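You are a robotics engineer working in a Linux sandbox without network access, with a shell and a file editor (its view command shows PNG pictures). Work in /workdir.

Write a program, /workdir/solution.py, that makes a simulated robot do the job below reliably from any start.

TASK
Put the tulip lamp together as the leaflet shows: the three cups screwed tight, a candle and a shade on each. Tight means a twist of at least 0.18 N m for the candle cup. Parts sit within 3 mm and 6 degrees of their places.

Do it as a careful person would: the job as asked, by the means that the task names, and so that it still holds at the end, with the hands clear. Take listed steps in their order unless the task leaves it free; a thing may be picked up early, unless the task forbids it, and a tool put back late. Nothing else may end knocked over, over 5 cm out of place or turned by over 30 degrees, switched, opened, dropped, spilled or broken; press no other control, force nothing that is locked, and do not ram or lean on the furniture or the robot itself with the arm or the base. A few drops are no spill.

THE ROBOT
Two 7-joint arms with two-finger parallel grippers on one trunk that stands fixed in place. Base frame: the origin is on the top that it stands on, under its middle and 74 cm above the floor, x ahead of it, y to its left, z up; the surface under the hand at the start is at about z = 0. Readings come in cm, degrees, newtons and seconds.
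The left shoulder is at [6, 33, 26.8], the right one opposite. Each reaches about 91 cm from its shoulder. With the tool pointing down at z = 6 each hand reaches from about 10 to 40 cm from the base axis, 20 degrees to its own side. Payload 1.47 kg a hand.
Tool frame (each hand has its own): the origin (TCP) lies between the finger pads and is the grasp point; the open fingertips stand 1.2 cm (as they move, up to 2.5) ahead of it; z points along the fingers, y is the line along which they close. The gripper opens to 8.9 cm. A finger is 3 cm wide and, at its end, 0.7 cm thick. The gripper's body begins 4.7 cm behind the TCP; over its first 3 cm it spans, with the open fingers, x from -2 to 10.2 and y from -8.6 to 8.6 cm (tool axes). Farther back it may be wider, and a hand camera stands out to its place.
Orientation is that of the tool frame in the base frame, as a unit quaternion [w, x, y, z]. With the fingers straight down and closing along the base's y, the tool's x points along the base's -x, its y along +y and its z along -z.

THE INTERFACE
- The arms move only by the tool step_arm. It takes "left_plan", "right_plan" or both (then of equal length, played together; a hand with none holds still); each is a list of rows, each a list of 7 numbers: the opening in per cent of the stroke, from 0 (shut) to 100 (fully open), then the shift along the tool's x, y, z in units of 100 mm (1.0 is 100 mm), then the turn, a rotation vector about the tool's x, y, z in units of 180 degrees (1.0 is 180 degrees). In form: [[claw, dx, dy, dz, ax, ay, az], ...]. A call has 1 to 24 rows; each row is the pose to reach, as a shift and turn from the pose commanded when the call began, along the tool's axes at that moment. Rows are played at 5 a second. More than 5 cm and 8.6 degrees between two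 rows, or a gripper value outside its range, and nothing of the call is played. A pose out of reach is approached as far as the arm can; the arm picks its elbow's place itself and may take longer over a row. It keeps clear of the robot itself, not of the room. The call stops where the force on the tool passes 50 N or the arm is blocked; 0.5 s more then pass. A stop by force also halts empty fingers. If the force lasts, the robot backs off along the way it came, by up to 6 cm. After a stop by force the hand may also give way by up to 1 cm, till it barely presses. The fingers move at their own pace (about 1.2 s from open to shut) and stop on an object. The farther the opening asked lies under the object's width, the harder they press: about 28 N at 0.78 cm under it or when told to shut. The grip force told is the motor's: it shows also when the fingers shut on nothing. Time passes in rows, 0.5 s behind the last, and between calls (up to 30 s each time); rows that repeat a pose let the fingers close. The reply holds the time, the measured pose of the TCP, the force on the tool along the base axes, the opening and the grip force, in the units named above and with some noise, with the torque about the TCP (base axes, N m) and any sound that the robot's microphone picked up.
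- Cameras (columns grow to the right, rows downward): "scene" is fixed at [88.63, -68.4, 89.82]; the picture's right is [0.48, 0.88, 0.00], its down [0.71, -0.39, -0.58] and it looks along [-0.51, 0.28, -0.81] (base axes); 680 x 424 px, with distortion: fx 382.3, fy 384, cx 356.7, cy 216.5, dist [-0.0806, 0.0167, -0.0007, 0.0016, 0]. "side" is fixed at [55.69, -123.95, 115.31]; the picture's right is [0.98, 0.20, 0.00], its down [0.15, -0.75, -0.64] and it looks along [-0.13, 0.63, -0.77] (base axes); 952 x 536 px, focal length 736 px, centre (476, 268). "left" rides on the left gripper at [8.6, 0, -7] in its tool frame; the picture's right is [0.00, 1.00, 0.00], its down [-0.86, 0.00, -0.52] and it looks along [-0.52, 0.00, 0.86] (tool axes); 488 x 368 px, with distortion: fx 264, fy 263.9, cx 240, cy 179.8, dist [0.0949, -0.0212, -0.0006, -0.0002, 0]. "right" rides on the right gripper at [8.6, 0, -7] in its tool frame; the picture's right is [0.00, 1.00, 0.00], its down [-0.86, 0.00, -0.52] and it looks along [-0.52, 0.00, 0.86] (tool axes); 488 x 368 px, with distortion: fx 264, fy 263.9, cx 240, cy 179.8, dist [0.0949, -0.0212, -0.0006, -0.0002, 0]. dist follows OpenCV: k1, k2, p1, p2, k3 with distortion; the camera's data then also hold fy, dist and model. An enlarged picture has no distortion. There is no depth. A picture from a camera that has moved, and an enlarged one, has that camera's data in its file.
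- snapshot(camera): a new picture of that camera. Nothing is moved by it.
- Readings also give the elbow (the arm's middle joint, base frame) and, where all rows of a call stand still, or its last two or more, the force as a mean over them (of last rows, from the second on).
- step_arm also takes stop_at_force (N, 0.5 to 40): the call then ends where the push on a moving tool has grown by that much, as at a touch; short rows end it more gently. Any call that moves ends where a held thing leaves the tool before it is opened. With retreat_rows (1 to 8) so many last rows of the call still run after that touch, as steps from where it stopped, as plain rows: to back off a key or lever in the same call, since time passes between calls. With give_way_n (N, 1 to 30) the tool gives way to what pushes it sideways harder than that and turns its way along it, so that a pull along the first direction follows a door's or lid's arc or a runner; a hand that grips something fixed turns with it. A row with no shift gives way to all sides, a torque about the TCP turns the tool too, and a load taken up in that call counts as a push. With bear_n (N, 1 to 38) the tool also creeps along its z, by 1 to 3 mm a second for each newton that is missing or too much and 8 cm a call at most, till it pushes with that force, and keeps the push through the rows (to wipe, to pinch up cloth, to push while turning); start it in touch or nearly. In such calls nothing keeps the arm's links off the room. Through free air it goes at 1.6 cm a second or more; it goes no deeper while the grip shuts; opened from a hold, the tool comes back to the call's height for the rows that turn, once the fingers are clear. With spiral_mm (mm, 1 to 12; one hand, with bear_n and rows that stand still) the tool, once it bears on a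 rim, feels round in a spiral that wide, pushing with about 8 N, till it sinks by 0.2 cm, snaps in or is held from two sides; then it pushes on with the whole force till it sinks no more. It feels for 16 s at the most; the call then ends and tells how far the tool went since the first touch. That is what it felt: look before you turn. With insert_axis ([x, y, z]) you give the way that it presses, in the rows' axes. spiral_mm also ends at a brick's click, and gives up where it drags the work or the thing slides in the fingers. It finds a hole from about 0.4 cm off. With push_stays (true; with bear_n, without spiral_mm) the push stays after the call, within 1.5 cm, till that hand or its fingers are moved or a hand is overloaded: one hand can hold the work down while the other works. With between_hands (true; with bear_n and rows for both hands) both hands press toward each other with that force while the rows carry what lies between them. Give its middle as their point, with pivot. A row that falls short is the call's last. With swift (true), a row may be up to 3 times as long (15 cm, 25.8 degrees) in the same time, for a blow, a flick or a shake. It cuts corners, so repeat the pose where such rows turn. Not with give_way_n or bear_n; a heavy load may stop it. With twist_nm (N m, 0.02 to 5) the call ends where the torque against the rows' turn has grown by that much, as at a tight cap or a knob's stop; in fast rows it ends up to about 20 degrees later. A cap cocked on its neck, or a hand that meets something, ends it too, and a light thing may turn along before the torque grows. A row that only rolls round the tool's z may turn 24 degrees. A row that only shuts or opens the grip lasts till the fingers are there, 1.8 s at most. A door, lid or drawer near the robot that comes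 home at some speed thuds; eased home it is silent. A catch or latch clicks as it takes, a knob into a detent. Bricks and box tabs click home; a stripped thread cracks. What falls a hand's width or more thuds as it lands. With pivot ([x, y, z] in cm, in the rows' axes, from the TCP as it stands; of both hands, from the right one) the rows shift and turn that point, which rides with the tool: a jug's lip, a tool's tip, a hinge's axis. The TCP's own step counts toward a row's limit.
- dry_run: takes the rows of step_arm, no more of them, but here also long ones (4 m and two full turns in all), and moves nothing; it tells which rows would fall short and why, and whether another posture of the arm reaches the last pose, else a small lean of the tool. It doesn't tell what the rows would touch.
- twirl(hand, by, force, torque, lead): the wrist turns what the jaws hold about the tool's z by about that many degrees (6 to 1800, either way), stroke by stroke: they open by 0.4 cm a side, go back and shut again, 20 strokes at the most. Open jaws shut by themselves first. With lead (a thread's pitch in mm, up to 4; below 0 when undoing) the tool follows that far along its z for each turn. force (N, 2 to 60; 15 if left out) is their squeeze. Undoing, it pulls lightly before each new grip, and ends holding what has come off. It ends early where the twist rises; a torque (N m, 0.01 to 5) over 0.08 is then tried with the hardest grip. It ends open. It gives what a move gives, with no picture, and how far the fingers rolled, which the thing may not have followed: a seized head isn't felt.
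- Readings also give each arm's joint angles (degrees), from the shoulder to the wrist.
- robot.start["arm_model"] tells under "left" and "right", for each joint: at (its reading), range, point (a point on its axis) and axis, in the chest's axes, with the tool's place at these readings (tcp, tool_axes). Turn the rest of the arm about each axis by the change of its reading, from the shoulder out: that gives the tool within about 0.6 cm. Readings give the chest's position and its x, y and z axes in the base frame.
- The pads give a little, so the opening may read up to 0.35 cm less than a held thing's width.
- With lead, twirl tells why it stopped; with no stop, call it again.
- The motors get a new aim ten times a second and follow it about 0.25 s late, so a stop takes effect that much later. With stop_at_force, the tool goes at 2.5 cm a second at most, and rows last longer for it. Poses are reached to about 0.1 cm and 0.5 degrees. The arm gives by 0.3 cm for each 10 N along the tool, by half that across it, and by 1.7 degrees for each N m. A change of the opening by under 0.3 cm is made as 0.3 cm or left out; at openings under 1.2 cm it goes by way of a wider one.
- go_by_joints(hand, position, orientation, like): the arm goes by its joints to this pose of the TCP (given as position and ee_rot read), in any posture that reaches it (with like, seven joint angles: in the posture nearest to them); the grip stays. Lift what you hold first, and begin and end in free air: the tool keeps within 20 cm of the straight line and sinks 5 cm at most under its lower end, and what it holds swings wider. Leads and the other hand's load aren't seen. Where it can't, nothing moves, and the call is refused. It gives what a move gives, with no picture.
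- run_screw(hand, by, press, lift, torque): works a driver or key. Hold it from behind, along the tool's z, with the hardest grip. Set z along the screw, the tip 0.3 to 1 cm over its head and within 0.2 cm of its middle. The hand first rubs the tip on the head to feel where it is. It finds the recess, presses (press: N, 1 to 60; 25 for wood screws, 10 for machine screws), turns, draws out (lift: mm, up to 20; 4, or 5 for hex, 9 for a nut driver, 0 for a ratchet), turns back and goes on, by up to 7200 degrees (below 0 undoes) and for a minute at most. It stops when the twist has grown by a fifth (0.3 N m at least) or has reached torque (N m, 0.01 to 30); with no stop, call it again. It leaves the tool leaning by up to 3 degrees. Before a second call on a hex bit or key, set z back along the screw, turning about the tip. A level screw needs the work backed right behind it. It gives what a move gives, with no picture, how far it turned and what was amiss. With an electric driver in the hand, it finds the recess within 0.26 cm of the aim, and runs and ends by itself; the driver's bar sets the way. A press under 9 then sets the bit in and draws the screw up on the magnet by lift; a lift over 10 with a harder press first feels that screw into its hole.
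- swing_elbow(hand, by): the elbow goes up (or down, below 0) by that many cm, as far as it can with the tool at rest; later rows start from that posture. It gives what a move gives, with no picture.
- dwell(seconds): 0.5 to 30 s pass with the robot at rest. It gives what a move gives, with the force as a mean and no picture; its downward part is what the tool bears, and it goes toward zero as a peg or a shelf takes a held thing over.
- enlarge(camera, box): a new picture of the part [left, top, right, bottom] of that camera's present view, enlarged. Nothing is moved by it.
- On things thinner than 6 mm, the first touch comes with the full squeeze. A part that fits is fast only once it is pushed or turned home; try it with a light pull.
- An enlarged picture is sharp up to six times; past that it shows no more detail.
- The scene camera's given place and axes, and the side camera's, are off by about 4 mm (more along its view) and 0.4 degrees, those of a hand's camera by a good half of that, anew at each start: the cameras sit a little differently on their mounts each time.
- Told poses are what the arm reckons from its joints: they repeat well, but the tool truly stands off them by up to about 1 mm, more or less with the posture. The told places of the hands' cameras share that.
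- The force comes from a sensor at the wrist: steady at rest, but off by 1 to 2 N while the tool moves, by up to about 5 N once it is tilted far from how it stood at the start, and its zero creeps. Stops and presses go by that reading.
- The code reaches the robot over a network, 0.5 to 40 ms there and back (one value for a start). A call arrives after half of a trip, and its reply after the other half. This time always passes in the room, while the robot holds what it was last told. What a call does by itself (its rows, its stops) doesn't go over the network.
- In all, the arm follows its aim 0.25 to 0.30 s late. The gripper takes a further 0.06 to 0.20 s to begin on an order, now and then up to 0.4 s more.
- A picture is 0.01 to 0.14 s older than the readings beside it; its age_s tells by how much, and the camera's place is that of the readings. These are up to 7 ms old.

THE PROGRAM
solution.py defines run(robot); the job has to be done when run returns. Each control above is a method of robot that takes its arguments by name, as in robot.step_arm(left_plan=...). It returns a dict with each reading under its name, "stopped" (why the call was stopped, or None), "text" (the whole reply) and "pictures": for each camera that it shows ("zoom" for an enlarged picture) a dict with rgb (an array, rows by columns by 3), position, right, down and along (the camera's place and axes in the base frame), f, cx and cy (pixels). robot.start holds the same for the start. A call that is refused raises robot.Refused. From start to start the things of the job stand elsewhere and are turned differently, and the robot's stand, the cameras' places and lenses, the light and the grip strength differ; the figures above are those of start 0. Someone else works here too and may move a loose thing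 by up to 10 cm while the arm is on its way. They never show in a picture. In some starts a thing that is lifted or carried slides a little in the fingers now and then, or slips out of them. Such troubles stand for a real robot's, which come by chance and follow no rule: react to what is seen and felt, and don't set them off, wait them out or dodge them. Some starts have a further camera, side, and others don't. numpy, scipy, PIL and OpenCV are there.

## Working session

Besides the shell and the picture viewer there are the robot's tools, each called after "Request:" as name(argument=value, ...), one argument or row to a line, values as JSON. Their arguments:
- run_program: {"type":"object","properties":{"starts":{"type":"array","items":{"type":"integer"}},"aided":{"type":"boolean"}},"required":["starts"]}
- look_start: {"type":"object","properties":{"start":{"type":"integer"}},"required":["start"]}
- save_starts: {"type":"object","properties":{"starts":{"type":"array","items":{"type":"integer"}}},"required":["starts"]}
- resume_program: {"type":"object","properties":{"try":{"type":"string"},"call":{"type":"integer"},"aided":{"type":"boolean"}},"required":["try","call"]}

Start 0 reads:
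time: 0.0
left_position: [45.4, -9.03, 28.41]
left_ee_rot: [0.0, 0.0, 1.0, 0.0]
left_wrist_force: [0.0, 0.0, 0.0]
left_wrist_torque: [0.0, 0.0, 0.0]
left_opening: 8.89
left_finger_force: 0.0
left_joint angles: [45.1, 19.9, 2.2, 82.0, -0.8, 78.1, -132.6]
left_elbow: [16.4, 22.29, 52.61]
right_position: [40.14, -49.96, 29.83]
right_ee_rot: [0.0, 0.0, 1.0, 0.0]
right_wrist_force: [0.0, 0.0, 0.0]
right_wrist_torque: [0.0, 0.0, 0.0]
right_opening: 8.89
right_finger_force: 0.0
right_joint angles: [-61.8, -22.4, 29.8, 124.2, 11.3, 75.7, 143.3]
right_elbow: [5.01, -25.69, 55.61]
chest position: [-0.0, 0.01, 26.8]
chest axes: [[1.0, 0.0002, 0.0], [-0.0002, 1.0, 0.0], [0.0, 0.0, 1.0]]
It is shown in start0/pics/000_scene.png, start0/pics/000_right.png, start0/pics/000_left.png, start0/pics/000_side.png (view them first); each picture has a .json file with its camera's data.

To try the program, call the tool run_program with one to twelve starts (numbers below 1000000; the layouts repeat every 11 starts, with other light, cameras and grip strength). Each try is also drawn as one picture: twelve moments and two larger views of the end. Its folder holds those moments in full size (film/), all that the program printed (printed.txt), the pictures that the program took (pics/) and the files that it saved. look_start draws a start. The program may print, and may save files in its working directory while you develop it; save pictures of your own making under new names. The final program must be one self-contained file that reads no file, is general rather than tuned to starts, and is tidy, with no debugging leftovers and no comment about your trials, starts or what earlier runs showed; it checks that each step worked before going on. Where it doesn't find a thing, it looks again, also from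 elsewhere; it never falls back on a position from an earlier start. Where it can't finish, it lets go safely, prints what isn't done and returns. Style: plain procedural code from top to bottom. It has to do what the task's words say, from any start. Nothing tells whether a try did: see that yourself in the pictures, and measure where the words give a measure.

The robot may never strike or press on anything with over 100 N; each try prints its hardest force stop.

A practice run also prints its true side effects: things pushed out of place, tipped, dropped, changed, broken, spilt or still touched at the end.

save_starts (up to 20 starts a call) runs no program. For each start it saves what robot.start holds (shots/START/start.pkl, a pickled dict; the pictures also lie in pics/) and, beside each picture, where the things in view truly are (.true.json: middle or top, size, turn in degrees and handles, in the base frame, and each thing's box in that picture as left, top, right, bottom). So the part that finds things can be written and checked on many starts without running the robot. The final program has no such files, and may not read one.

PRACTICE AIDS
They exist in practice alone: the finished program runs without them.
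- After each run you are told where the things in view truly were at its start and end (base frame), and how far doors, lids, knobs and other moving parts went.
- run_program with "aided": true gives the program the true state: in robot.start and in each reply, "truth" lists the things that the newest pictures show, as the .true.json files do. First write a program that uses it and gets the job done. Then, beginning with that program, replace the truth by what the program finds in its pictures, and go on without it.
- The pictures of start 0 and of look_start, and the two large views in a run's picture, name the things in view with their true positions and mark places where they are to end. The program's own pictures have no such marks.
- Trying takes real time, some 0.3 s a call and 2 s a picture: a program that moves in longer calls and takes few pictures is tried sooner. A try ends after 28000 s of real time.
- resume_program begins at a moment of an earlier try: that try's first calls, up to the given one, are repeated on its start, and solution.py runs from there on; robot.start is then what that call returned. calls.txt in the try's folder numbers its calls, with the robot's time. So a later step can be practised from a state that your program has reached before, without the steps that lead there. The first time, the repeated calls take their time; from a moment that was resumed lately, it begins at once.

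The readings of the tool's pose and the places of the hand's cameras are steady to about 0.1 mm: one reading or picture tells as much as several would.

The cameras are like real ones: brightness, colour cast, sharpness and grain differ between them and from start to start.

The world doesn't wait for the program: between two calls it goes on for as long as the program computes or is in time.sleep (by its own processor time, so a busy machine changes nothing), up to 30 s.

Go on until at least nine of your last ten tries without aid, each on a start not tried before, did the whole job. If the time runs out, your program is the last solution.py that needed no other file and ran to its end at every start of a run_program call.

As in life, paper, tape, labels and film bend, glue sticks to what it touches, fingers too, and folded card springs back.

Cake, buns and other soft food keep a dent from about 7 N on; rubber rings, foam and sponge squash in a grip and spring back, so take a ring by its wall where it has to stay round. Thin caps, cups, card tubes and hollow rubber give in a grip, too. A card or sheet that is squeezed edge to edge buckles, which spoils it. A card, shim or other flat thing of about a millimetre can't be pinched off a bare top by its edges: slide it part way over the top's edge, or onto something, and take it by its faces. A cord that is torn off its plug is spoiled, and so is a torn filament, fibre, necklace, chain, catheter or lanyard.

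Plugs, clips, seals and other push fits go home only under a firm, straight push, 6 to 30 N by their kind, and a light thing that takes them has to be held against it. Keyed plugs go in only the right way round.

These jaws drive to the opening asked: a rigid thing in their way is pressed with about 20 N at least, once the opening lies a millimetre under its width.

```bash
cd /workdir; ls -laR . | head -50; for f in start0/pics/*.json; do echo $f; cat $f; echo; done; nproc; free -g; python3 -V
```

```text
.:
total 16
drwxr-xr-x  4 agent agent 4096 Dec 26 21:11 .
drwxr-xr-x 22 root  root  4096 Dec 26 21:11 ..
drwxr-xr-x  2 agent agent 4096 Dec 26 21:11 pics
drwxr-xr-x  3 agent agent 4096 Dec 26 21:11 start0

./pics:
total 8
drwxr-xr-x 2 agent agent 4096 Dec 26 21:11 .
drwxr-xr-x 4 agent agent 4096 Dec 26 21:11 ..

./start0:
total 12
drwxr-xr-x 3 agent agent 4096 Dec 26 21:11 .
drwxr-xr-x 4 agent agent 4096 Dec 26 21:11 ..
drwxr-xr-x 2 agent agent 4096 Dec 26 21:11 pics

./start0/pics:
total 1776
drwxr-xr-x 2 agent agent   4096 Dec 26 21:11 .
drwxr-xr-x 3 agent agent   4096 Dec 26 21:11 ..
-rw-r--r-- 1 agent agent    273 Jan  1  1970 000_left.json
-rw-r--r-- 1 agent agent 253375 Jan  1  1970 000_left.png
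-rw-r--r-- 1 agent agent    274 Jan  1  1970 000_right.json
-rw-r--r-- 1 agent agent 258598 Jan  1  1970 000_right.png
-rw-r--r-- 1 agent agent    272 Jan  1  1970 000_scene.json
-rw-r--r-- 1 agent agent 479819 Jan  1  1970 000_scene.png
-rw-r--r-- 1 agent agent    194 Jan  1  1970 000_side.json
-rw-r--r-- 1 agent agent 793335 Jan  1  1970 000_side.png
start0/pics/000_left.json
{"position": [36.83, -9.14, 35.35], "right": [-0.0003, 1.0, 0.0016], "down": [0.8549, -0.0006, 0.5188], "along": [0.5188, 0.0015, -0.8549], "f": 264.0, "cx": 240.0, "cy": 179.8, "fy": 263.9, "dist": [0.0949, -0.0212, -0.0006, -0.0002, 0], "model": "radial", "age_s": 0.042}
start0/pics/000_right.json
{"position": [31.62, -49.84, 36.89], "right": [-0.0003, 1.0, 0.0007], "down": [0.8553, -0.0002, 0.5181], "along": [0.5181, 0.0008, -0.8553], "f": 264.0, "cx": 240.0, "cy": 179.8, "fy": 263.9, "dist": [0.0949, -0.0212, -0.0006, -0.0002, 0], "model": "radial", "age_s": 0.034}
start0/pics/000_scene.json
{"position": [88.63, -68.4, 89.82], "right": [0.4831, 0.8756, 0.0], "down": [0.713, -0.3934, -0.5803], "along": [-0.5081, 0.2804, -0.8144], "f": 382.3, "cx": 356.7, "cy": 216.5, "fy": 384.0, "dist": [-0.0806, 0.0167, -0.0007, 0.0016, 0], "model": "radial", "age_s": 0.098}
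start0/pics/000_side.json
{"position": [55.69, -123.95, 115.31], "right": [0.9802, 0.1979, 0.0], "down": [0.1518, -0.7518, -0.6417], "along": [-0.127, 0.629, -0.767], "f": 736.3, "cx": 476.0, "cy": 268.0, "age_s": 0.103}
2
               total        used        free      shared  buff/cache   available
Mem:               3           0           3           0           0           3
Swap:              0           0           0
Python 3.13.15
```

View /workdir/start0/pics/000_scene.png

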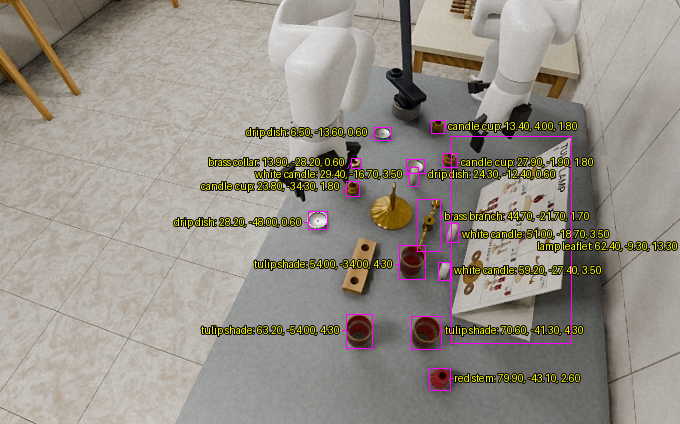

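View /workdir/start0/pics/000_right.png

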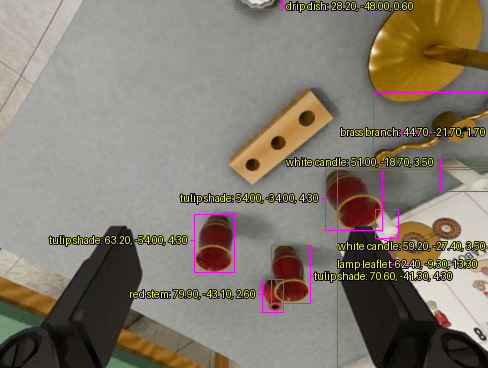

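View /workdir/start0/pics/000_left.png

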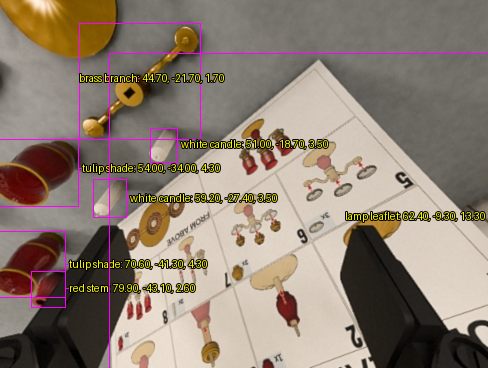

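View /workdir/start0/pics/000_side.png

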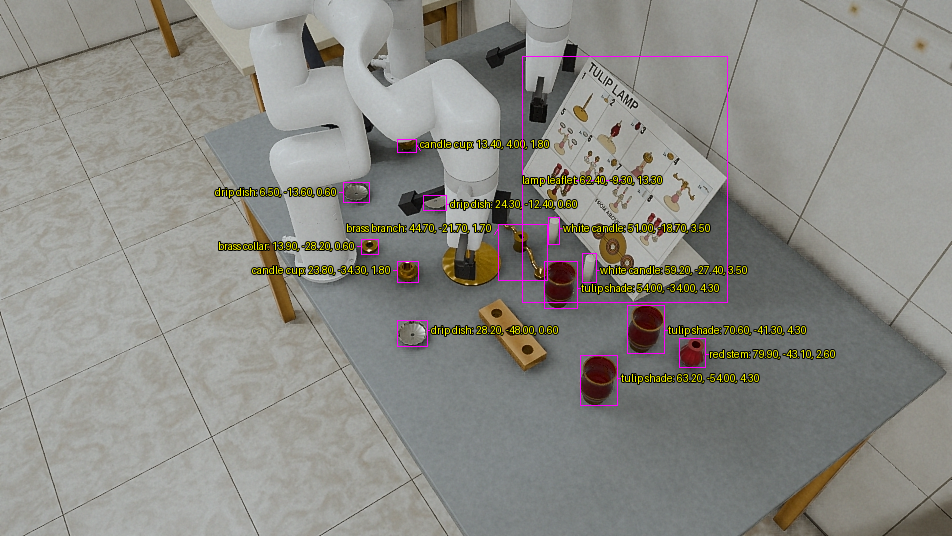

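Request:
save_starts(
  starts=[0,1,2,3,4,5,6,7,8,9,10],
)

```text
shots/0: start.pkl, pics/000_scene.true.json, pics/000_right.true.json, pics/000_left.true.json, pics/000_side.true.json
shots/1: start.pkl, pics/000_scene.true.json, pics/000_right.true.json, pics/000_left.true.json, pics/000_side.true.json
shots/2: start.pkl, pics/000_scene.true.json, pics/000_right.true.json, pics/000_left.true.json, pics/000_side.true.json
start 3: the simulator could not run this start; take another
shots/4: start.pkl, pics/000_scene.true.json, pics/000_right.true.json, pics/000_left.true.json, pics/000_side.true.json
shots/5: start.pkl, pics/000_scene.true.json, pics/000_right.true.json, pics/000_left.true.json, pics/000_side.true.json
shots/6: start.pkl, pics/000_scene.true.json, pics/000_right.true.json, pics/000_left.true.json, pics/000_side.true.json
shots/7: start.pkl, pics/000_scene.true.json, pics/000_right.true.json, pics/000_left.true.json, pics/000_side.true.json
shots/8: start.pkl, pics/000_scene.true.json, pics/000_right.true.json, pics/000_left.true.json, pics/000_side.true.json
shots/9: start.pkl, pics/000_scene.true.json, pics/000_right.true.json, pics/000_left.true.json, pics/000_side.true.json
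shots/10: start.pkl, pics/000_scene.true.json, pics/000_right.true.json, pics/000_left.true.json, pics/000_side.true.json
```

```bash
cd /workdir; ls -R shots/0; cat shots/0/pics/000_scene.true.json; echo; python3 -c "
import pickle
s=pickle.load(open('shots/0/start.pkl','rb'))
for k,v in s.items():
    if k=='pictures':
        for c,p in v.items(): print(c,{a:(b if a!='rgb' else b.shape) for a,b in p.items()})
    else: print(k,':',v)
"; pip list 2>/dev/null
```

```text
shots/0:
pics
start.pkl

shots/0/pics:
000_left.json
000_left.png
000_left.true.json
000_right.json
000_right.png
000_right.true.json
000_scene.json
000_scene.png
000_scene.true.json
000_side.json
000_side.png
000_side.true.json
{"time_s": 0.0, "things": [{"name": "red stem", "centre": [79.9, -43.1, 2.6], "size": [4.4, 4.2, 5.2], "yaw": -57.0, "tilt": 0, "foot_top_z": [0.0, 5.2], "box": [429, 368, 450, 390]}, {"name": "brass collar", "centre": [13.9, -28.2, 0.6], "size": [3.4, 3.4, 1.2], "yaw": 6.0, "tilt": 0, "foot_top_z": [0.0, 1.2], "box": [351, 158, 360, 168]}, {"name": "brass branch", "centre": [44.7, -21.7, 1.7], "size": [19.6, 2.7, 3.4], "yaw": -52.0, "tilt": 0, "foot_top_z": [0.0, 3.4], "box": [417, 199, 440, 251]}, {"name": "drip dish", "centre": [28.2, -48.0, 0.6], "size": [5.6, 5.3, 1.2], "yaw": 164.0, "tilt": 0, "foot_top_z": [0.0, 1.2], "box": [308, 211, 327, 229]}, {"name": "white candle", "centre": [29.4, -16.7, 3.5], "size": [1.9, 1.9, 7.0], "yaw": 156.0, "tilt": 0, "foot_top_z": [0.0, 7.0], "box": [409, 167, 418, 186]}, {"name": "tulip shade", "centre": [70.6, -41.3, 4.3], "size": [5.8, 5.5, 8.5], "yaw": -55.0, "tilt": 0, "foot_top_z": [0.0, 8.5], "box": [411, 316, 441, 349]}, {"name": "drip dish", "centre": [24.3, -12.4, 0.6], "size": [5.6, 5.3, 1.2], "yaw": 72.0, "tilt": 0, "foot_top_z":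 [0.0, 1.2], "box": [406, 159, 424, 173]}, {"name": "white candle", "centre": [51.0, -18.7, 3.5], "size": [1.9, 1.9, 7.0], "yaw": 18.0, "tilt": 0, "foot_top_z": [0.0, 7.0], "box": [446, 223, 458, 242]}, {"name": "tulip shade", "centre": [54.0, -34.0, 4.3], "size": [5.8, 5.5, 8.5], "yaw": -51.0, "tilt": 0, "foot_top_z": [0.0, 8.5], "box": [399, 245, 425, 279]}, {"name": "drip dish", "centre": [6.5, -13.6, 0.6], "size": [5.6, 5.3, 1.2], "yaw": 19.0, "tilt": 0, "foot_top_z": [0.0, 1.2], "box": [374, 127, 391, 140]}, {"name": "white candle", "centre": [59.2, -27.4, 3.5], "size": [1.9, 1.9, 7.0], "yaw": 82.0, "tilt": 0, "foot_top_z": [0.0, 7.0], "box": [438, 262, 450, 280]}, {"name": "tulip shade", "centre": [63.2, -54.0, 4.3], "size": [5.8, 5.5, 8.5], "yaw": 163.0, "tilt": 0, "foot_top_z": [0.0, 8.5], "box": [346, 314, 372, 348]}, {"name": "candle cup", "centre": [23.8, -34.3, 1.8], "size": [4.2, 4.2, 3.6], "yaw": 100.0, "tilt": 0, "foot_top_z": [0.0, 3.6], "box": [346, 181, 359, 196]}, {"name": "candle cup", "centre": [27.9, -1.9, 1.8], "size": [4.2, 4.2, 3.6], "yaw": 90.0, "tilt": 0, "foot_top_z": [0.0, 3.6], "box": [442, 153, 457, 167]}, {"name": "candle cup", "centre": [13.4, 4.0, 1.8], "size": [4.2, 4.2, 3.6], "yaw": -90.0, "tilt": 0, "foot_top_z": [0.0, 3.6], "box": [431, 120, 444, 133]}, {"name": "lamp leaflet", "centre": [62.4, -9.3, 13.3], "size": [42.0, 19.3, 26.5], "yaw": -50.0, "tilt": 0, "foot_top_z": [0.0, 26.5], "box": [451, 136, 571, 343]}]}
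stopped : None
text : time: 0.0
left_position: [45.4, -9.03, 28.41]
left_ee_rot: [0.0, 0.0, 1.0, 0.0]
left_wrist_force: [0.0, 0.0, 0.0]
left_wrist_torque: [0.0, 0.0, 0.0]
left_opening: 8.89
left_finger_force: 0.0
left_joint angles: [45.1, 19.9, 2.2, 82.0, -0.8, 78.1, -132.6]
left_elbow: [16.4, 22.29, 52.61]
right_position: [40.14, -49.96, 29.83]
right_ee_rot: [0.0, 0.0, 1.0, 0.0]
right_wrist_force: [0.0, 0.0, 0.0]
right_wrist_torque: [0.0, 0.0, 0.0]
right_opening: 8.89
right_finger_force: 0.0
right_joint angles: [-61.8, -22.4, 29.8, 124.2, 11.3, 75.7, 143.3]
right_elbow: [5.01, -25.69, 55.61]
chest position: [-0.0, 0.01, 26.8]
chest axes: [[1.0, 0.0002, 0.0], [-0.0002, 1.0, 0.0], [0.0, 0.0, 1.0]]
time : 0.0
left_position : [45.4, -9.03, 28.41]
left_ee_rot : [0.0, 0.0, 1.0, 0.0]
left_wrist_force : [0.0, 0.0, 0.0]
left_wrist_torque : [0.0, 0.0, 0.0]
left_opening : 8.89
left_finger_force : 0.0
left_joint angles : [45.1, 19.9, 2.2, 82.0, -0.8, 78.1, -132.6]
left_elbow : [16.4, 22.29, 52.61]
right_position : [40.14, -49.96, 29.83]
right_ee_rot : [0.0, 0.0, 1.0, 0.0]
right_wrist_force : [0.0, 0.0, 0.0]
right_wrist_torque : [0.0, 0.0, 0.0]
right_opening : 8.89
right_finger_force : 0.0
right_joint angles : [-61.8, -22.4, 29.8, 124.2, 11.3, 75.7, 143.3]
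right_elbow : [5.01, -25.69, 55.61]
chest position : [-0.0, 0.01, 26.8]
chest axes : [[1.0, 0.0002, 0.0], [-0.0002, 1.0, 0.0], [0.0, 0.0, 1.0]]
scene {'position': array([ 88.63, -68.4 ,  89.82]), 'right': array([0.4831, 0.8756, 0.    ]), 'down': array([ 0.713 , -0.3934, -0.5803]), 'along': array([-0.5081,  0.2804, -0.8144]), 'f': 382.3, 'cx': 356.7, 'cy': 216.5, 'fy': 384.0, 'dist': array([-0.0806,  0.0167, -0.0007,  0.0016,  0.    ]), 'model': 'radial', 'age_s': 0.098, 'rgb': (424, 680, 3)}
right {'position': array([ 31.62, -49.84,  36.89]), 'right': array([-3.e-04,  1.e+00,  7.e-04]), 'down': array([ 8.553e-01, -2.000e-04,  5.181e-01]), 'along': array([ 5.181e-01,  8.000e-04, -8.553e-01]), 'f': 264.0, 'cx': 240.0, 'cy': 179.8, 'fy': 263.9, 'dist': array([ 0.0949, -0.0212, -0.0006, -0.0002,  0.    ]), 'model': 'radial', 'age_s': 0.034, 'rgb': (368, 488, 3)}
left {'position': array([36.83, -9.14, 35.35]), 'right': array([-3.0e-04,  1.0e+00,  1.6e-03]), 'down': array([ 8.549e-01, -6.000e-04,  5.188e-01]), 'along': array([ 0.5188,  0.0015, -0.8549]), 'f': 264.0, 'cx': 240.0, 'cy': 179.8, 'fy': 263.9, 'dist': array([ 0.0949, -0.0212, -0.0006, -0.0002,  0.    ]), 'model': 'radial', 'age_s': 0.042, 'rgb': (368, 488, 3)}
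side {'position': array([  55.69, -123.95,  115.31]), 'right': array([0.9802, 0.1979, 0.    ]), 'down': array([ 0.1518, -0.7518, -0.6417]), 'along': array([-0.127,  0.629, -0.767]), 'f': 736.3, 'cx': 476.0, 'cy': 268.0, 'age_s': 0.103, 'rgb': (536, 952, 3)}
arm_model : {'left': {'at': [45.12, 19.93, 2.21, 81.96, -0.8, 78.14, -132.64], 'range': [[-175.0, 175.0], [-116.0, 118.0], [-175.0, 175.0], [-3.0, 181.0], [-175.0, 175.0], [-95.0, 178.0], [-175.0, 175.0]], 'point': [[6.0, 33.0, 0.0], [6.0, 33.0, 0.0], [13.05, 25.92, 27.55], [16.38, 22.28, 25.76], [40.25, -3.47, 26.29], [40.25, -3.47, 26.29], [45.4, -9.06, 16.59]], 'axis': [[0.0, 0.0, -1.0], [0.7086, 0.7056, 0.0], [-0.2405, 0.2416, -0.9401], [0.7337, 0.6794, -0.0131], [-0.6629, 0.7198, 0.2059], [0.7357, 0.6773, 0.0006], [-0.0002, -0.0006, 1.0]], 'slides': [False, False, False, False, False, False, False], 'tcp': [45.4, -9.05, 1.61], 'tool_axes': [[-1.0, 0.0001, -0.0002], [0.0001, 1.0, 0.0006], [0.0002, 0.0006, -1.0]]}, 'right': {'at': [-61.84, -22.36, 29.82, 124.23, 11.26, 75.69, 143.28], 'range': [[-175.0, 175.0], [-116.0, 118.0], [-175.0, 175.0], [-3.0, 181.0], [-175.0, 175.0], [-95.0, 178.0], [-175.0, 175.0]], 'point': [[6.0, -33.0, 0.0], [6.0, -33.0, 0.0], [0.74, -23.17, 27.1], [5.03, -25.65, 28.83], [34.04, -45.41, 27.73], [34.04, -45.41, 27.73], [40.13, -49.95, 18.03]], 'axis': [[0.0, 0.0, 1.0], [0.8816, 0.472, 0.0], [-0.1796, 0.3354, 0.9248], [0.5478, 0.8149, -0.1892], [0.7766, -0.5794, -0.2473], [0.598, 0.8015, -0.0001], [-0.0001, 0.0, -1.0]], 'slides': [False, False, False, False, False, False, False], 'tcp': [40.13, -49.95, 3.05], 'tool_axes': [[-1.0, 0.0002, 0.0001], [0.0002, 1.0, 0.0], [-0.0001, 0.0, -1.0]]}}
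```

```bash
cd /workdir; python3 -c "
import pickle, json, glob, cv2, numpy as np
ims=[]
for n in [0,1,2,4,5,6,7,8,9,10]:
    s=pickle.load(open(f'shots/{n}/start.pkl','rb'))
    print(n, list(s['pictures']), s['left_position'], s['right_position'], s['pictures']['scene']['position'], s['pictures'].get('side',{}).get('position'), s['chest position'])
    th={}
    for f in glob.glob(f'shots/{n}/pics/*.true.json'):
        for t in json.load(open(f))['things']:
            th[(t['name'],tuple(t['centre']))]=t
    for k in sorted(th): print('    ',k, th[k]['size'], th[k]['yaw'], {a:b for a,b in th[k].items() if a not in ('name','centre','size','yaw','box','foot_top_z','tilt')})
    im=s['pictures']['scene']['rgb'].copy(); cv2.putText(im,str(n),(10,30),0,1,(255,0,0),2)
    ims.append(im)
cv2.imwrite('m1.png',np.vstack([np.hstack(ims[i:i+2]) for i in range(0,6,2)])[:,:,::-1])
cv2.imwrite('m2.png',np.vstack([np.hstack(ims[i:i+2]) for i in range(6,10,2)])[:,:,::-1])
"
```

```text
0 ['scene', 'right', 'left', 'side'] [45.4, -9.03, 28.41] [40.14, -49.96, 29.83] [ 88.63 -68.4   89.82] [  55.69 -123.95  115.31] [-0.0, 0.01, 26.8]
     ('brass branch', (44.7, -21.7, 1.7)) [19.6, 2.7, 3.4] -52.0 {}
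     ('brass collar', (13.9, -28.2, 0.6)) [3.4, 3.4, 1.2] 6.0 {}
     ('candle cup', (13.4, 4.0, 1.8)) [4.2, 4.2, 3.6] -90.0 {}
     ('candle cup', (23.8, -34.3, 1.8)) [4.2, 4.2, 3.6] 100.0 {}
     ('candle cup', (27.9, -1.9, 1.8)) [4.2, 4.2, 3.6] 90.0 {}
     ('drip dish', (6.5, -13.6, 0.6)) [5.6, 5.3, 1.2] 19.0 {}
     ('drip dish', (24.3, -12.4, 0.6)) [5.6, 5.3, 1.2] 72.0 {}
     ('drip dish', (28.2, -48.0, 0.6)) [5.6, 5.3, 1.2] 164.0 {}
     ('lamp leaflet', (62.4, -9.3, 13.3)) [42.0, 19.3, 26.5] -50.0 {}
     ('red stem', (79.9, -43.1, 2.6)) [4.4, 4.2, 5.2] -57.0 {}
     ('tulip shade', (54.0, -34.0, 4.3)) [5.8, 5.5, 8.5] -51.0 {}
     ('tulip shade', (63.2, -54.0, 4.3)) [5.8, 5.5, 8.5] 163.0 {}
     ('tulip shade', (70.6, -41.3, 4.3)) [5.8, 5.5, 8.5] -55.0 {}
     ('white candle', (29.4, -16.7, 3.5)) [1.9, 1.9, 7.0] 156.0 {}
     ('white candle', (51.0, -18.7, 3.5)) [1.9, 1.9, 7.0] 18.0 {}
     ('white candle', (59.2, -27.4, 3.5)) [1.9, 1.9, 7.0] 82.0 {}
1 ['scene', 'right', 'left', 'side'] [46.27, -1.1, 30.4] [34.22, -43.19, 25.74] [130.5  -74.38  89.23] [  65.19 -109.12   48.94] [0.0, 0.01, 26.8]
     ('brass branch', (48.3, -19.8, 1.7)) [19.6, 2.7, 3.4] -60.0 {}
     ('brass collar', (9.7, -13.3, 0.6)) [3.4, 3.4, 1.2] -51.0 {}
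     ('candle cup', (2.6, -19.0, 1.8)) [4.2, 4.2, 3.6] 90.0 {}
     ('candle cup', (9.4, 4.0, 1.8)) [4.2, 4.2, 3.6] -33.0 {}
     ('candle cup', (32.0, -5.5, 1.8)) [4.2, 4.2, 3.6] 78.0 {}
     ('drip dish', (13.3, -6.9, 0.6)) [5.6, 5.3, 1.2] -35.0 {}
     ('drip dish', (21.4, -2.4, 0.6)) [5.6, 5.3, 1.2] -9.0 {}
     ('drip dish', (26.4, -17.3, 0.6)) [5.6, 5.3, 1.2] 165.0 {}
     ('lamp leaflet', (54.2, -0.5, 13.3)) [42.0, 19.3, 26.5] -51.0 {}
     ('red stem', (48.2, -32.8, 2.6)) [4.4, 4.2, 5.2] -112.0 {}
     ('tulip shade', (43.0, -56.3, 4.3)) [5.8, 5.5, 8.5] 152.0 {}
     ('tulip shade', (55.6, -39.3, 4.3)) [5.8, 5.5, 8.5] 84.0 {}
     ('tulip shade', (67.4, -43.8, 4.3)) [5.8, 5.5, 8.5] 75.0 {}
     ('white candle', (28.7, -43.8, 3.5)) [1.9, 1.9, 7.0] -103.0 {}
     ('white candle', (65.9, -59.0, 3.5)) [1.9, 1.9, 7.0] -49.0 {}
     ('white candle', (67.6, -22.8, 3.5)) [1.9, 1.9, 7.0] 160.0 {}
2 ['scene', 'right', 'left', 'side'] [39.74, 50.28, 29.93] [46.23, 1.33, 28.23] [ 68.43 136.51  97.13] [129.86  81.67  97.12] [-0.01, -0.0, 26.81]
     ('brass branch', (36.6, 48.7, 1.7)) [19.6, 2.7, 3.4] 146.0 {}
     ('brass collar', (55.3, 36.6, 0.6)) [3.4, 3.4, 1.2] 115.0 {}
     ('candle cup', (44.6, 36.3, 1.8)) [4.2, 4.2, 3.6] 67.0 {}
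     ('candle cup', (46.8, 18.6, 1.8)) [4.2, 4.2, 3.6] 44.0 {}
     ('candle cup', (62.9, 54.8, 1.8)) [4.2, 4.2, 3.6] 15.0 {}
     ('drip dish', (19.4, 34.6, 0.6)) [5.6, 5.3, 1.2] 170.0 {}
     ('drip dish', (45.6, 57.3, 0.6)) [5.6, 5.3, 1.2] -132.0 {}
     ('drip dish', (78.1, 37.3, 0.6)) [5.6, 5.3, 1.2] 102.0 {}
     ('lamp leaflet', (63.4, 10.9, 13.3)) [42.0, 19.3, 26.5] -128.0 {}
     ('red stem', (5.0, 18.5, 2.6)) [4.4, 4.2, 5.2] 170.0 {}
     ('tulip shade', (18.5, 3.9, 4.3)) [5.8, 5.5, 8.5] 90.0 {}
     ('tulip shade', (26.6, 10.8, 4.3)) [5.8, 5.5, 8.5] -47.0 {}
     ('tulip shade', (31.8, -0.1, 4.3)) [5.8, 5.5, 8.5] 74.0 {}
     ('white candle', (7.5, 8.3, 3.5)) [1.9, 1.9, 7.0] -108.0 {}
     ('white candle', (35.3, 13.5, 3.5)) [1.9, 1.9, 7.0] -133.0 {}
     ('white candle', (39.3, 19.4, 3.5)) [1.9, 1.9, 7.0] -31.0 {}
4 ['scene', 'right', 'left', 'side'] [34.33, 48.47, 34.31] [38.87, 4.67, 32.6] [73.73 92.61 68.25] [ 60.3  168.58 107.1 ] [0.01, -0.01, 26.8]
     ('brass branch', (41.3, 14.1, 1.7)) [19.6, 2.7, 3.4] -127.0 {}
     ('brass collar', (67.0, 43.9, 0.6)) [3.4, 3.4, 1.2] 123.0 {}
     ('candle cup', (17.5, 26.6, 1.8)) [4.2, 4.2, 3.6] -50.0 {}
     ('candle cup', (45.7, 34.5, 1.8)) [4.2, 4.2, 3.6] 178.0 {}
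     ('candle cup', (58.9, 50.7, 1.8)) [4.2, 4.2, 3.6] -159.0 {}
     ('drip dish', (22.3, 32.9, 0.6)) [5.6, 5.3, 1.2] -153.0 {}
     ('drip dish', (31.8, 48.4, 0.6)) [5.6, 5.3, 1.2] -117.0 {}
     ('drip dish', (53.1, 25.3, 0.6)) [5.6, 5.3, 1.2] 105.0 {}
     ('lamp leaflet', (51.8, -1.1, 13.3)) [42.0, 19.3, 26.5] -138.0 {}
     ('red stem', (11.3, -1.9, 2.6)) [4.4, 4.2, 5.2] 119.0 {}
     ('tulip shade', (-4.3, 20.6, 4.3)) [5.8, 5.5, 8.5] -155.0 {}
     ('tulip shade', (3.5, -9.9, 4.3)) [5.8, 5.5, 8.5] -119.0 {}
     ('tulip shade', (27.4, 0.2, 4.3)) [5.8, 5.5, 8.5] -41.0 {}
     ('white candle', (14.2, -8.5, 3.5)) [1.9, 1.9, 7.0] -114.0 {}
     ('white candle', (30.6, -16.2, 3.5)) [1.9, 1.9, 7.0] 146.0 {}
     ('white candle', (37.2, 30.4, 3.5)) [1.9, 1.9, 7.0] -134.0 {}
5 ['scene', 'right', 'left', 'side'] [46.29, -0.96, 33.48] [18.65, -71.01, 33.99] [  68.87 -169.23  118.29] [  53.07 -110.67   74.18] [-0.0, 0.01, 26.81]
     ('brass branch', (57.1, -30.1, 1.7)) [19.6, 2.7, 3.4] -38.0 {}
     ('brass collar', (38.1, -8.8, 0.6)) [3.4, 3.4, 1.2] 81.0 {}
     ('candle cup', (13.2, -6.9, 1.8)) [4.2, 4.2, 3.6] 149.0 {}
     ('candle cup', (24.2, -20.1, 1.8)) [4.2, 4.2, 3.6] -70.0 {}
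     ('candle cup', (30.6, -12.8, 1.8)) [4.2, 4.2, 3.6] -177.0 {}
     ('drip dish', (19.1, 2.9, 0.6)) [5.6, 5.3, 1.2] -105.0 {}
     ('drip dish', (25.5, -35.4, 0.6)) [5.6, 5.3, 1.2] -166.0 {}
     ('drip dish', (45.3, -16.1, 0.6)) [5.6, 5.3, 1.2] 32.0 {}
     ('lamp leaflet', (53.5, 0.0, 13.3)) [42.0, 19.3, 26.5] -52.0 {}
     ('red stem', (49.0, -64.4, 2.6)) [4.4, 4.2, 5.2] 95.0 {}
     ('tulip shade', (31.2, -43.6, 4.3)) [5.8, 5.5, 8.5] -170.0 {}
     ('tulip shade', (53.2, -39.0, 4.3)) [5.8, 5.5, 8.5] 16.0 {}
     ('tulip shade', (72.6, -49.0, 4.3)) [5.8, 5.5, 8.5] 105.0 {}
     ('white candle', (44.2, -57.3, 3.5)) [1.9, 1.9, 7.0] -5.0 {}
     ('white candle', (59.2, -63.4, 3.5)) [1.9, 1.9, 7.0] 2.0 {}
     ('white candle', (66.6, -60.3, 3.5)) [1.9, 1.9, 7.0] -53.0 {}
6 ['scene', 'right', 'left', 'side'] [38.97, -3.6, 31.82] [37.57, -42.52, 34.95] [  36.26 -111.84   68.2 ] [103.99 -58.77  68.2 ] [0.0, 0.01, 26.8]
     ('brass branch', (44.7, -18.9, 1.7)) [19.6, 2.7, 3.4] 110.0 {}
     ('brass collar', (16.0, -11.0, 0.6)) [3.4, 3.4, 1.2] -9.0 {}
     ('candle cup', (13.0, 2.8, 1.8)) [4.2, 4.2, 3.6] 25.0 {}
     ('candle cup', (32.8, -1.8, 1.8)) [4.2, 4.2, 3.6] 175.0 {}
     ('candle cup', (55.8, -29.9, 1.8)) [4.2, 4.2, 3.6] -150.0 {}
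     ('drip dish', (10.5, -21.2, 0.6)) [5.6, 5.3, 1.2] -14.0 {}
     ('drip dish', (21.4, -0.8, 0.6)) [5.6, 5.3, 1.2] 50.0 {}
     ('drip dish', (24.9, -19.0, 0.6)) [5.6, 5.3, 1.2] 95.0 {}
     ('lamp leaflet', (51.9, 0.0, 13.3)) [42.0, 19.3, 26.5] -45.0 {}
     ('red stem', (64.5, -35.3, 2.6)) [4.4, 4.2, 5.2] 129.0 {}
     ('tulip shade', (36.3, -48.3, 4.3)) [5.8, 5.5, 8.5] -106.0 {}
     ('tulip shade', (51.6, -35.4, 4.3)) [5.8, 5.5, 8.5] -43.0 {}
     ('tulip shade', (52.0, -66.2, 4.3)) [5.8, 5.5, 8.5] 168.0 {}
     ('white candle', (21.1, -37.5, 3.5)) [1.9, 1.9, 7.0] -38.0 {}
     ('white candle', (52.4, -56.3, 3.5)) [1.9, 1.9, 7.0] 87.0 {}
     ('white candle', (57.5, -59.1, 3.5)) [1.9, 1.9, 7.0] -159.0 {}
7 ['scene', 'right', 'left', 'side'] [46.29, -1.03, 30.06] [40.17, -43.7, 30.45] [  32.57 -101.68   86.79] [ 95.23 -52.83  86.78] [-0.01, -0.0, 26.79]
     ('brass branch', (43.5, -19.7, 1.7)) [19.6, 2.7, 3.4] -32.0 {}
     ('brass collar', (19.7, 5.8, 0.6)) [3.4, 3.4, 1.2] 130.0 {}
     ('candle cup', (11.6, 15.3, 1.8)) [4.2, 4.2, 3.6] -114.0 {}
     ('candle cup', (27.2, 4.5, 1.8)) [4.2, 4.2, 3.6] 75.0 {}
     ('candle cup', (33.7, -3.1, 1.8)) [4.2, 4.2, 3.6] 96.0 {}
     ('drip dish', (13.5, -0.8, 0.6)) [5.6, 5.3, 1.2] 137.0 {}
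     ('drip dish', (18.3, -34.2, 0.6)) [5.6, 5.3, 1.2] 128.0 {}
     ('drip dish', (25.8, -20.9, 0.6)) [5.6, 5.3, 1.2] 77.0 {}
     ('lamp leaflet', (53.4, -0.6, 13.3)) [42.0, 19.3, 26.5] -43.0 {}
     ('red stem', (62.8, -43.8, 2.6)) [4.4, 4.2, 5.2] 125.0 {}
     ('tulip shade', (30.9, -41.0, 4.3)) [5.8, 5.5, 8.5] -117.0 {}
     ('tulip shade', (53.9, -63.8, 4.3)) [5.8, 5.5, 8.5] -107.0 {}
     ('tulip shade', (58.3, -32.4, 4.3)) [5.8, 5.5, 8.5] -61.0 {}
     ('white candle', (16.3, -23.8, 1.0)) [1.9, 1.9, 7.0] -57.0 {}
     ('white candle', (49.2, -54.3, 3.5)) [1.9, 1.9, 7.0] -3.0 {}
     ('white candle', (51.0, -39.0, 3.5)) [1.9, 1.9, 7.0] -110.0 {}
8 ['scene', 'right', 'left', 'side'] [46.09, -4.17, 25.4] [42.98, -48.35, 27.4] [  39.59 -113.91   65.63] [109.51 -51.19  65.62] [-0.0, 0.01, 26.81]
     ('brass branch', (32.3, -42.0, 1.7)) [19.6, 2.7, 3.4] 144.0 {}
     ('brass collar', (42.6, -12.0, 0.6)) [3.4, 3.4, 1.2] -7.0 {}
     ('candle cup', (11.3, 1.4, 1.8)) [4.2, 4.2, 3.6] -12.0 {}
     ('candle cup', (13.0, -25.2, 1.8)) [4.2, 4.2, 3.6] -14.0 {}
     ('candle cup', (15.7, -6.5, 1.8)) [4.2, 4.2, 3.6] -26.0 {}
     ('drip dish', (1.9, -18.3, 0.6)) [5.6, 5.3, 1.2] -72.0 {}
     ('drip dish', (17.1, 12.5, 0.6)) [5.6, 5.3, 1.2] -70.0 {}
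     ('drip dish', (21.6, -18.5, 0.6)) [5.6, 5.3, 1.2] 101.0 {}
     ('lamp leaflet', (55.4, 0.0, 13.3)) [42.0, 19.3, 26.5] -49.0 {}
     ('red stem', (62.1, -33.0, 2.6)) [4.4, 4.2, 5.2] 84.0 {}
     ('tulip shade', (47.4, -18.9, 4.3)) [5.8, 5.5, 8.5] -52.0 {}
     ('tulip shade', (50.6, -28.9, 4.3)) [5.8, 5.5, 8.5] -16.0 {}
     ('tulip shade', (76.0, -34.3, 4.3)) [5.8, 5.5, 8.5] -59.0 {}
     ('white candle', (27.7, -14.1, 3.5)) [1.9, 1.9, 7.0] -11.0 {}
     ('white candle', (38.1, -16.8, 3.5)) [1.9, 1.9, 7.0] 142.0 {}
     ('white candle', (56.3, -58.5, 3.5)) [1.9, 1.9, 7.0] 139.0 {}
9 ['scene', 'right', 'left', 'side'] [39.01, -3.5, 31.12] [36.9, -52.89, 31.08] [ 98.93 -72.15  84.03] [  56.34 -133.49  106.48] [0.0, -0.01, 26.8]
     ('brass branch', (44.3, -21.1, 1.7)) [19.6, 2.7, 3.4] -46.0 {}
     ('brass collar', (18.8, 19.1, 0.6)) [3.4, 3.4, 1.2] 167.0 {}
     ('candle cup', (11.5, -7.9, 1.8)) [4.2, 4.2, 3.6] -44.0 {}
     ('candle cup', (20.2, -39.6, 1.8)) [4.2, 4.2, 3.6] 42.0 {}
     ('candle cup', (27.2, -18.2, 1.8)) [4.2, 4.2, 3.6] -157.0 {}
     ('drip dish', (17.1, 2.5, 0.6)) [5.6, 5.3, 1.2] 18.0 {}
     ('drip dish', (19.7, -27.9, 0.6)) [5.6, 5.3, 1.2] -88.0 {}
     ('drip dish', (28.2, -7.6, 0.6)) [5.6, 5.3, 1.2] 96.0 {}
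     ('lamp leaflet', (58.8, -3.3, 13.3)) [42.0, 19.3, 26.5] -56.0 {}
     ('red stem', (79.0, -43.4, 2.6)) [4.4, 4.2, 5.2] -69.0 {}
     ('tulip shade', (34.6, -44.0, 4.3)) [5.8, 5.5, 8.5] 94.0 {}
     ('tulip shade', (59.9, -64.4, 4.3)) [5.8, 5.5, 8.5] -156.0 {}
     ('tulip shade', (68.0, -38.9, 4.3)) [5.8, 5.5, 8.5] -145.0 {}
     ('white candle', (29.6, -36.8, 3.5)) [1.9, 1.9, 7.0] 101.0 {}
     ('white candle', (46.9, -35.7, 3.5)) [1.9, 1.9, 7.0] -104.0 {}
     ('white candle', (57.1, -27.0, 3.5)) [1.9, 1.9, 7.0] 101.0 {}
10 ['scene', 'right', 'left', 'side'] [35.6, 53.23, 33.89] [38.89, 4.85, 27.91] [ 51.78 110.51  72.65] [108.75  80.88 113.81] [0.01, -0.0, 26.83]
     ('brass branch', (38.3, 15.5, 1.7)) [19.6, 2.7, 3.4] -132.0 {}
     ('brass collar', (41.8, 54.0, 0.6)) [3.4, 3.4, 1.2] 164.0 {}
     ('candle cup', (45.4, 44.0, 1.8)) [4.2, 4.2, 3.6] -94.0 {}
     ('candle cup', (48.3, 36.1, 1.8)) [4.2, 4.2, 3.6] -45.0 {}
     ('candle cup', (62.0, 44.0, 1.8)) [4.2, 4.2, 3.6] -55.0 {}
     ('drip dish', (34.9, 49.9, 0.6)) [5.6, 5.3, 1.2] 75.0 {}
     ('drip dish', (57.4, 56.1, 0.6)) [5.6, 5.3, 1.2] 108.0 {}
     ('drip dish', (73.4, 49.0, 0.6)) [5.6, 5.3, 1.2] 24.0 {}
     ('lamp leaflet', (62.1, 6.2, 13.3)) [42.0, 19.3, 26.5] -121.0 {}
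     ('red stem', (27.2, -8.4, 2.6)) [4.4, 4.2, 5.2] -122.0 {}
     ('tulip shade', (3.9, 9.8, 4.3)) [5.8, 5.5, 8.5] 141.0 {}
     ('tulip shade', (22.2, 40.1, 4.3)) [5.8, 5.5, 8.5] -98.0 {}
     ('tulip shade', (23.0, 1.6, 4.3)) [5.8, 5.5, 8.5] -30.0 {}
     ('white candle', (10.8, 23.5, 3.5)) [1.9, 1.9, 7.0] 83.0 {}
     ('white candle', (17.2, 26.6, 3.5)) [1.9, 1.9, 7.0] -40.0 {}
     ('white candle', (25.3, 8.7, 3.5)) [1.9, 1.9, 7.0] -64.0 {}
```

View /workdir/m1.png

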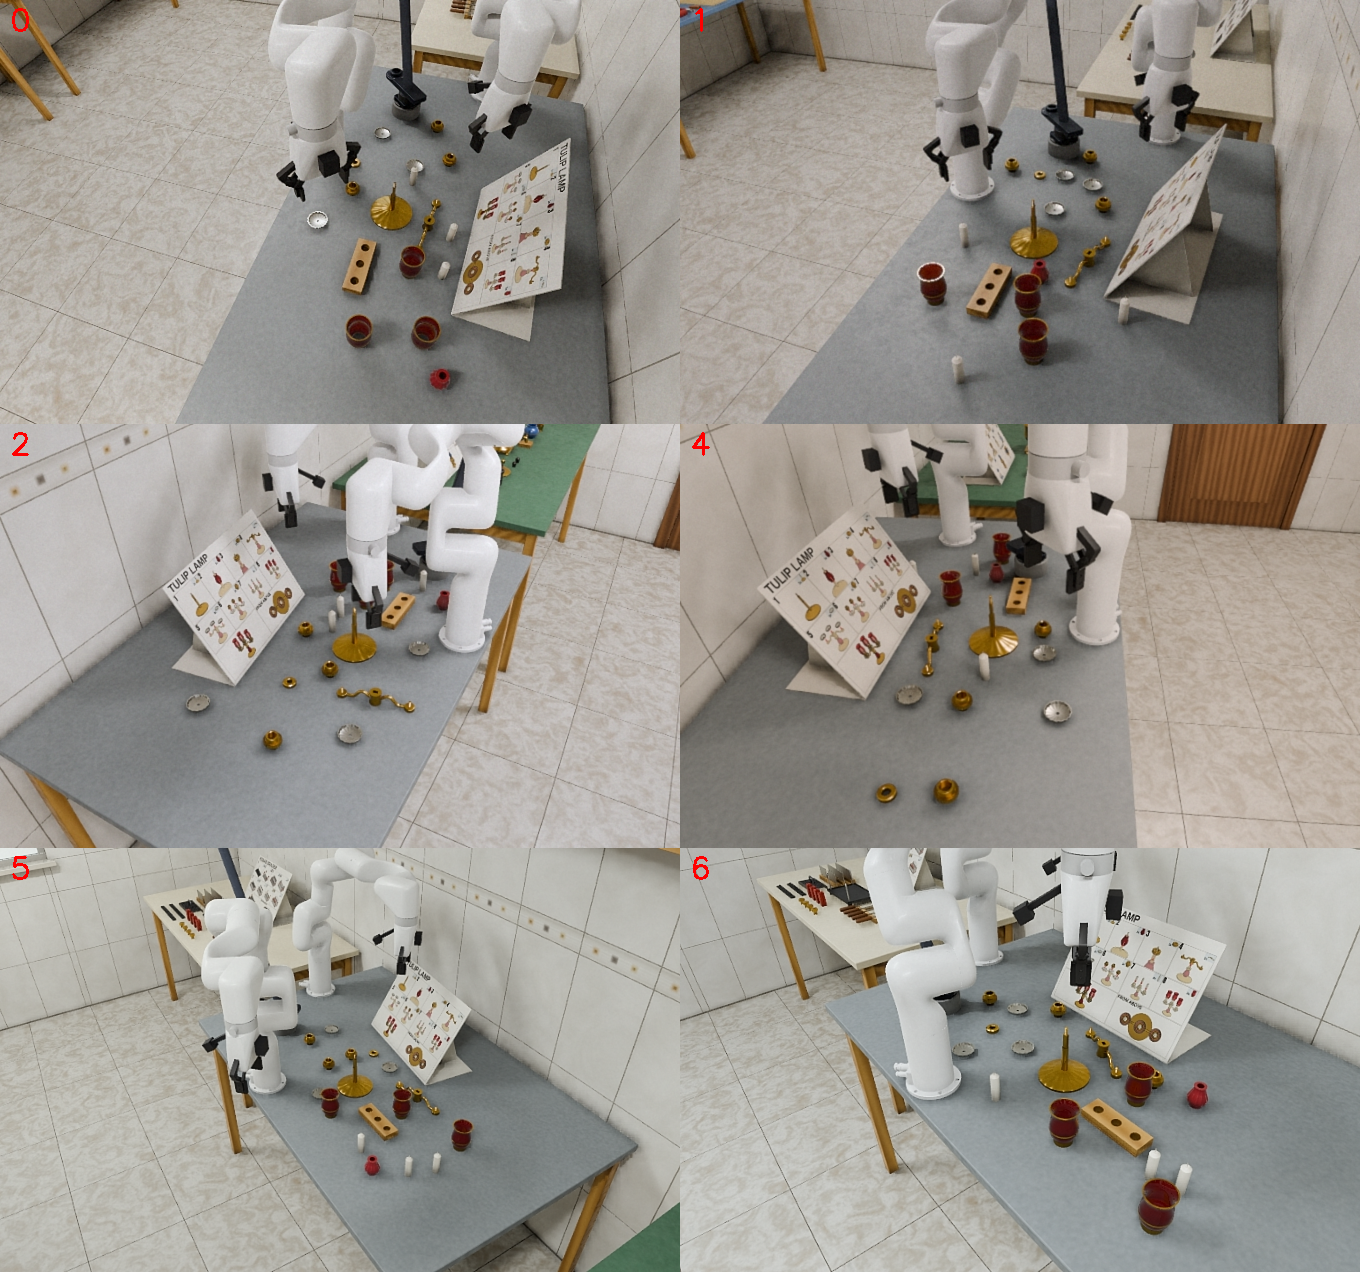

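View /workdir/m2.png

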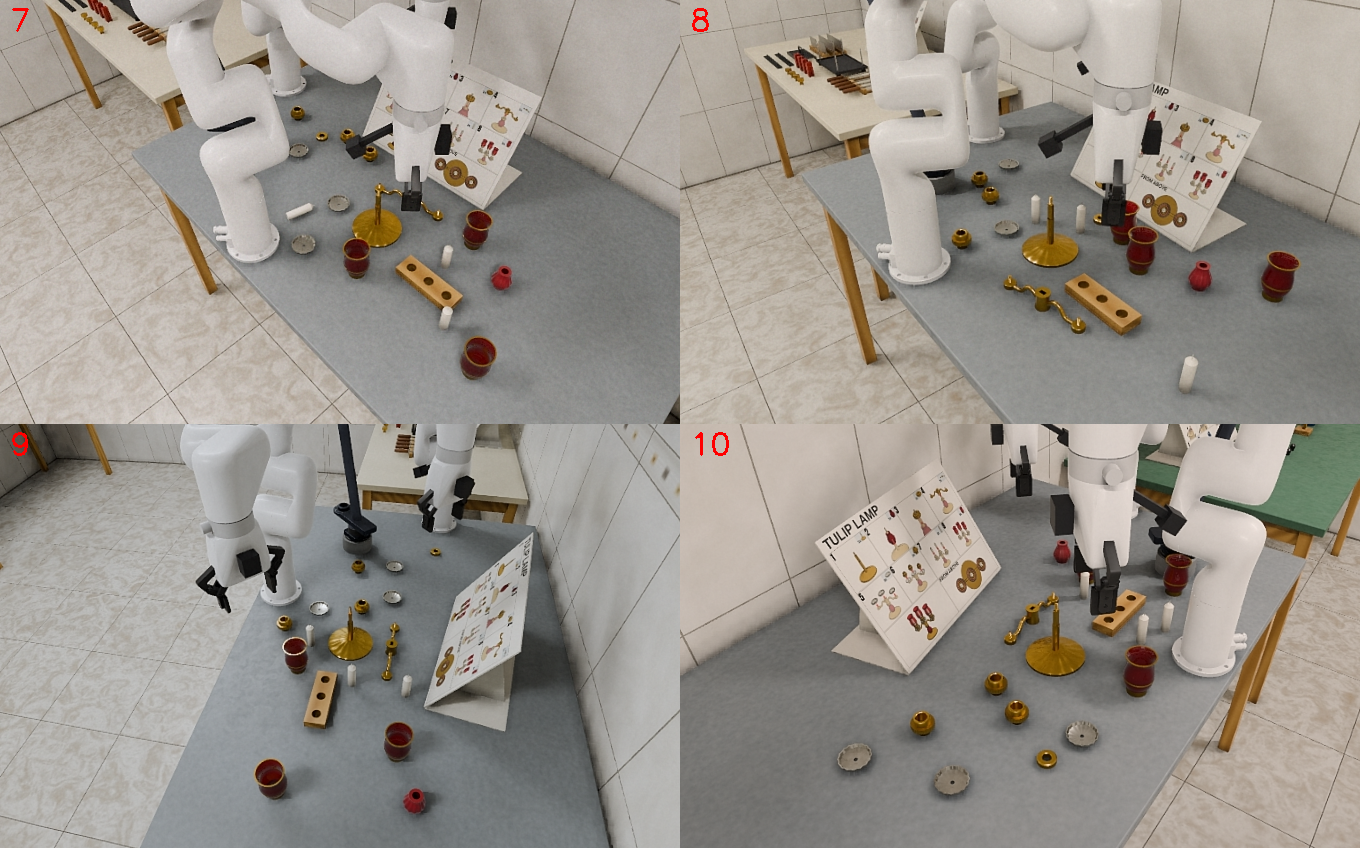

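```bash
cd /workdir; cat > solution.py <<'EOF'
import numpy as np, cv2
def run(robot):
    print([m for m in dir(robot) if not m.startswith('_')])
    for i,(cam,box) in enumerate([('scene',[130,40,330,260]),('scene',[130,60,250,150]),('scene',[190,60,310,150]),('scene',[150,130,270,220]),('scene',[200,130,320,220]),('scene',[320,150,430,260]),('scene',[330,90,520,220]),('scene',[140,230,440,390])]):
        r=robot.enlarge(camera=cam,box=box)
        p=r['pictures']['zoom']
        print({a:(b if a!='rgb' else b.shape) for a,b in p.items()}, r['text'])
EOF
```

```text
(no output)
```

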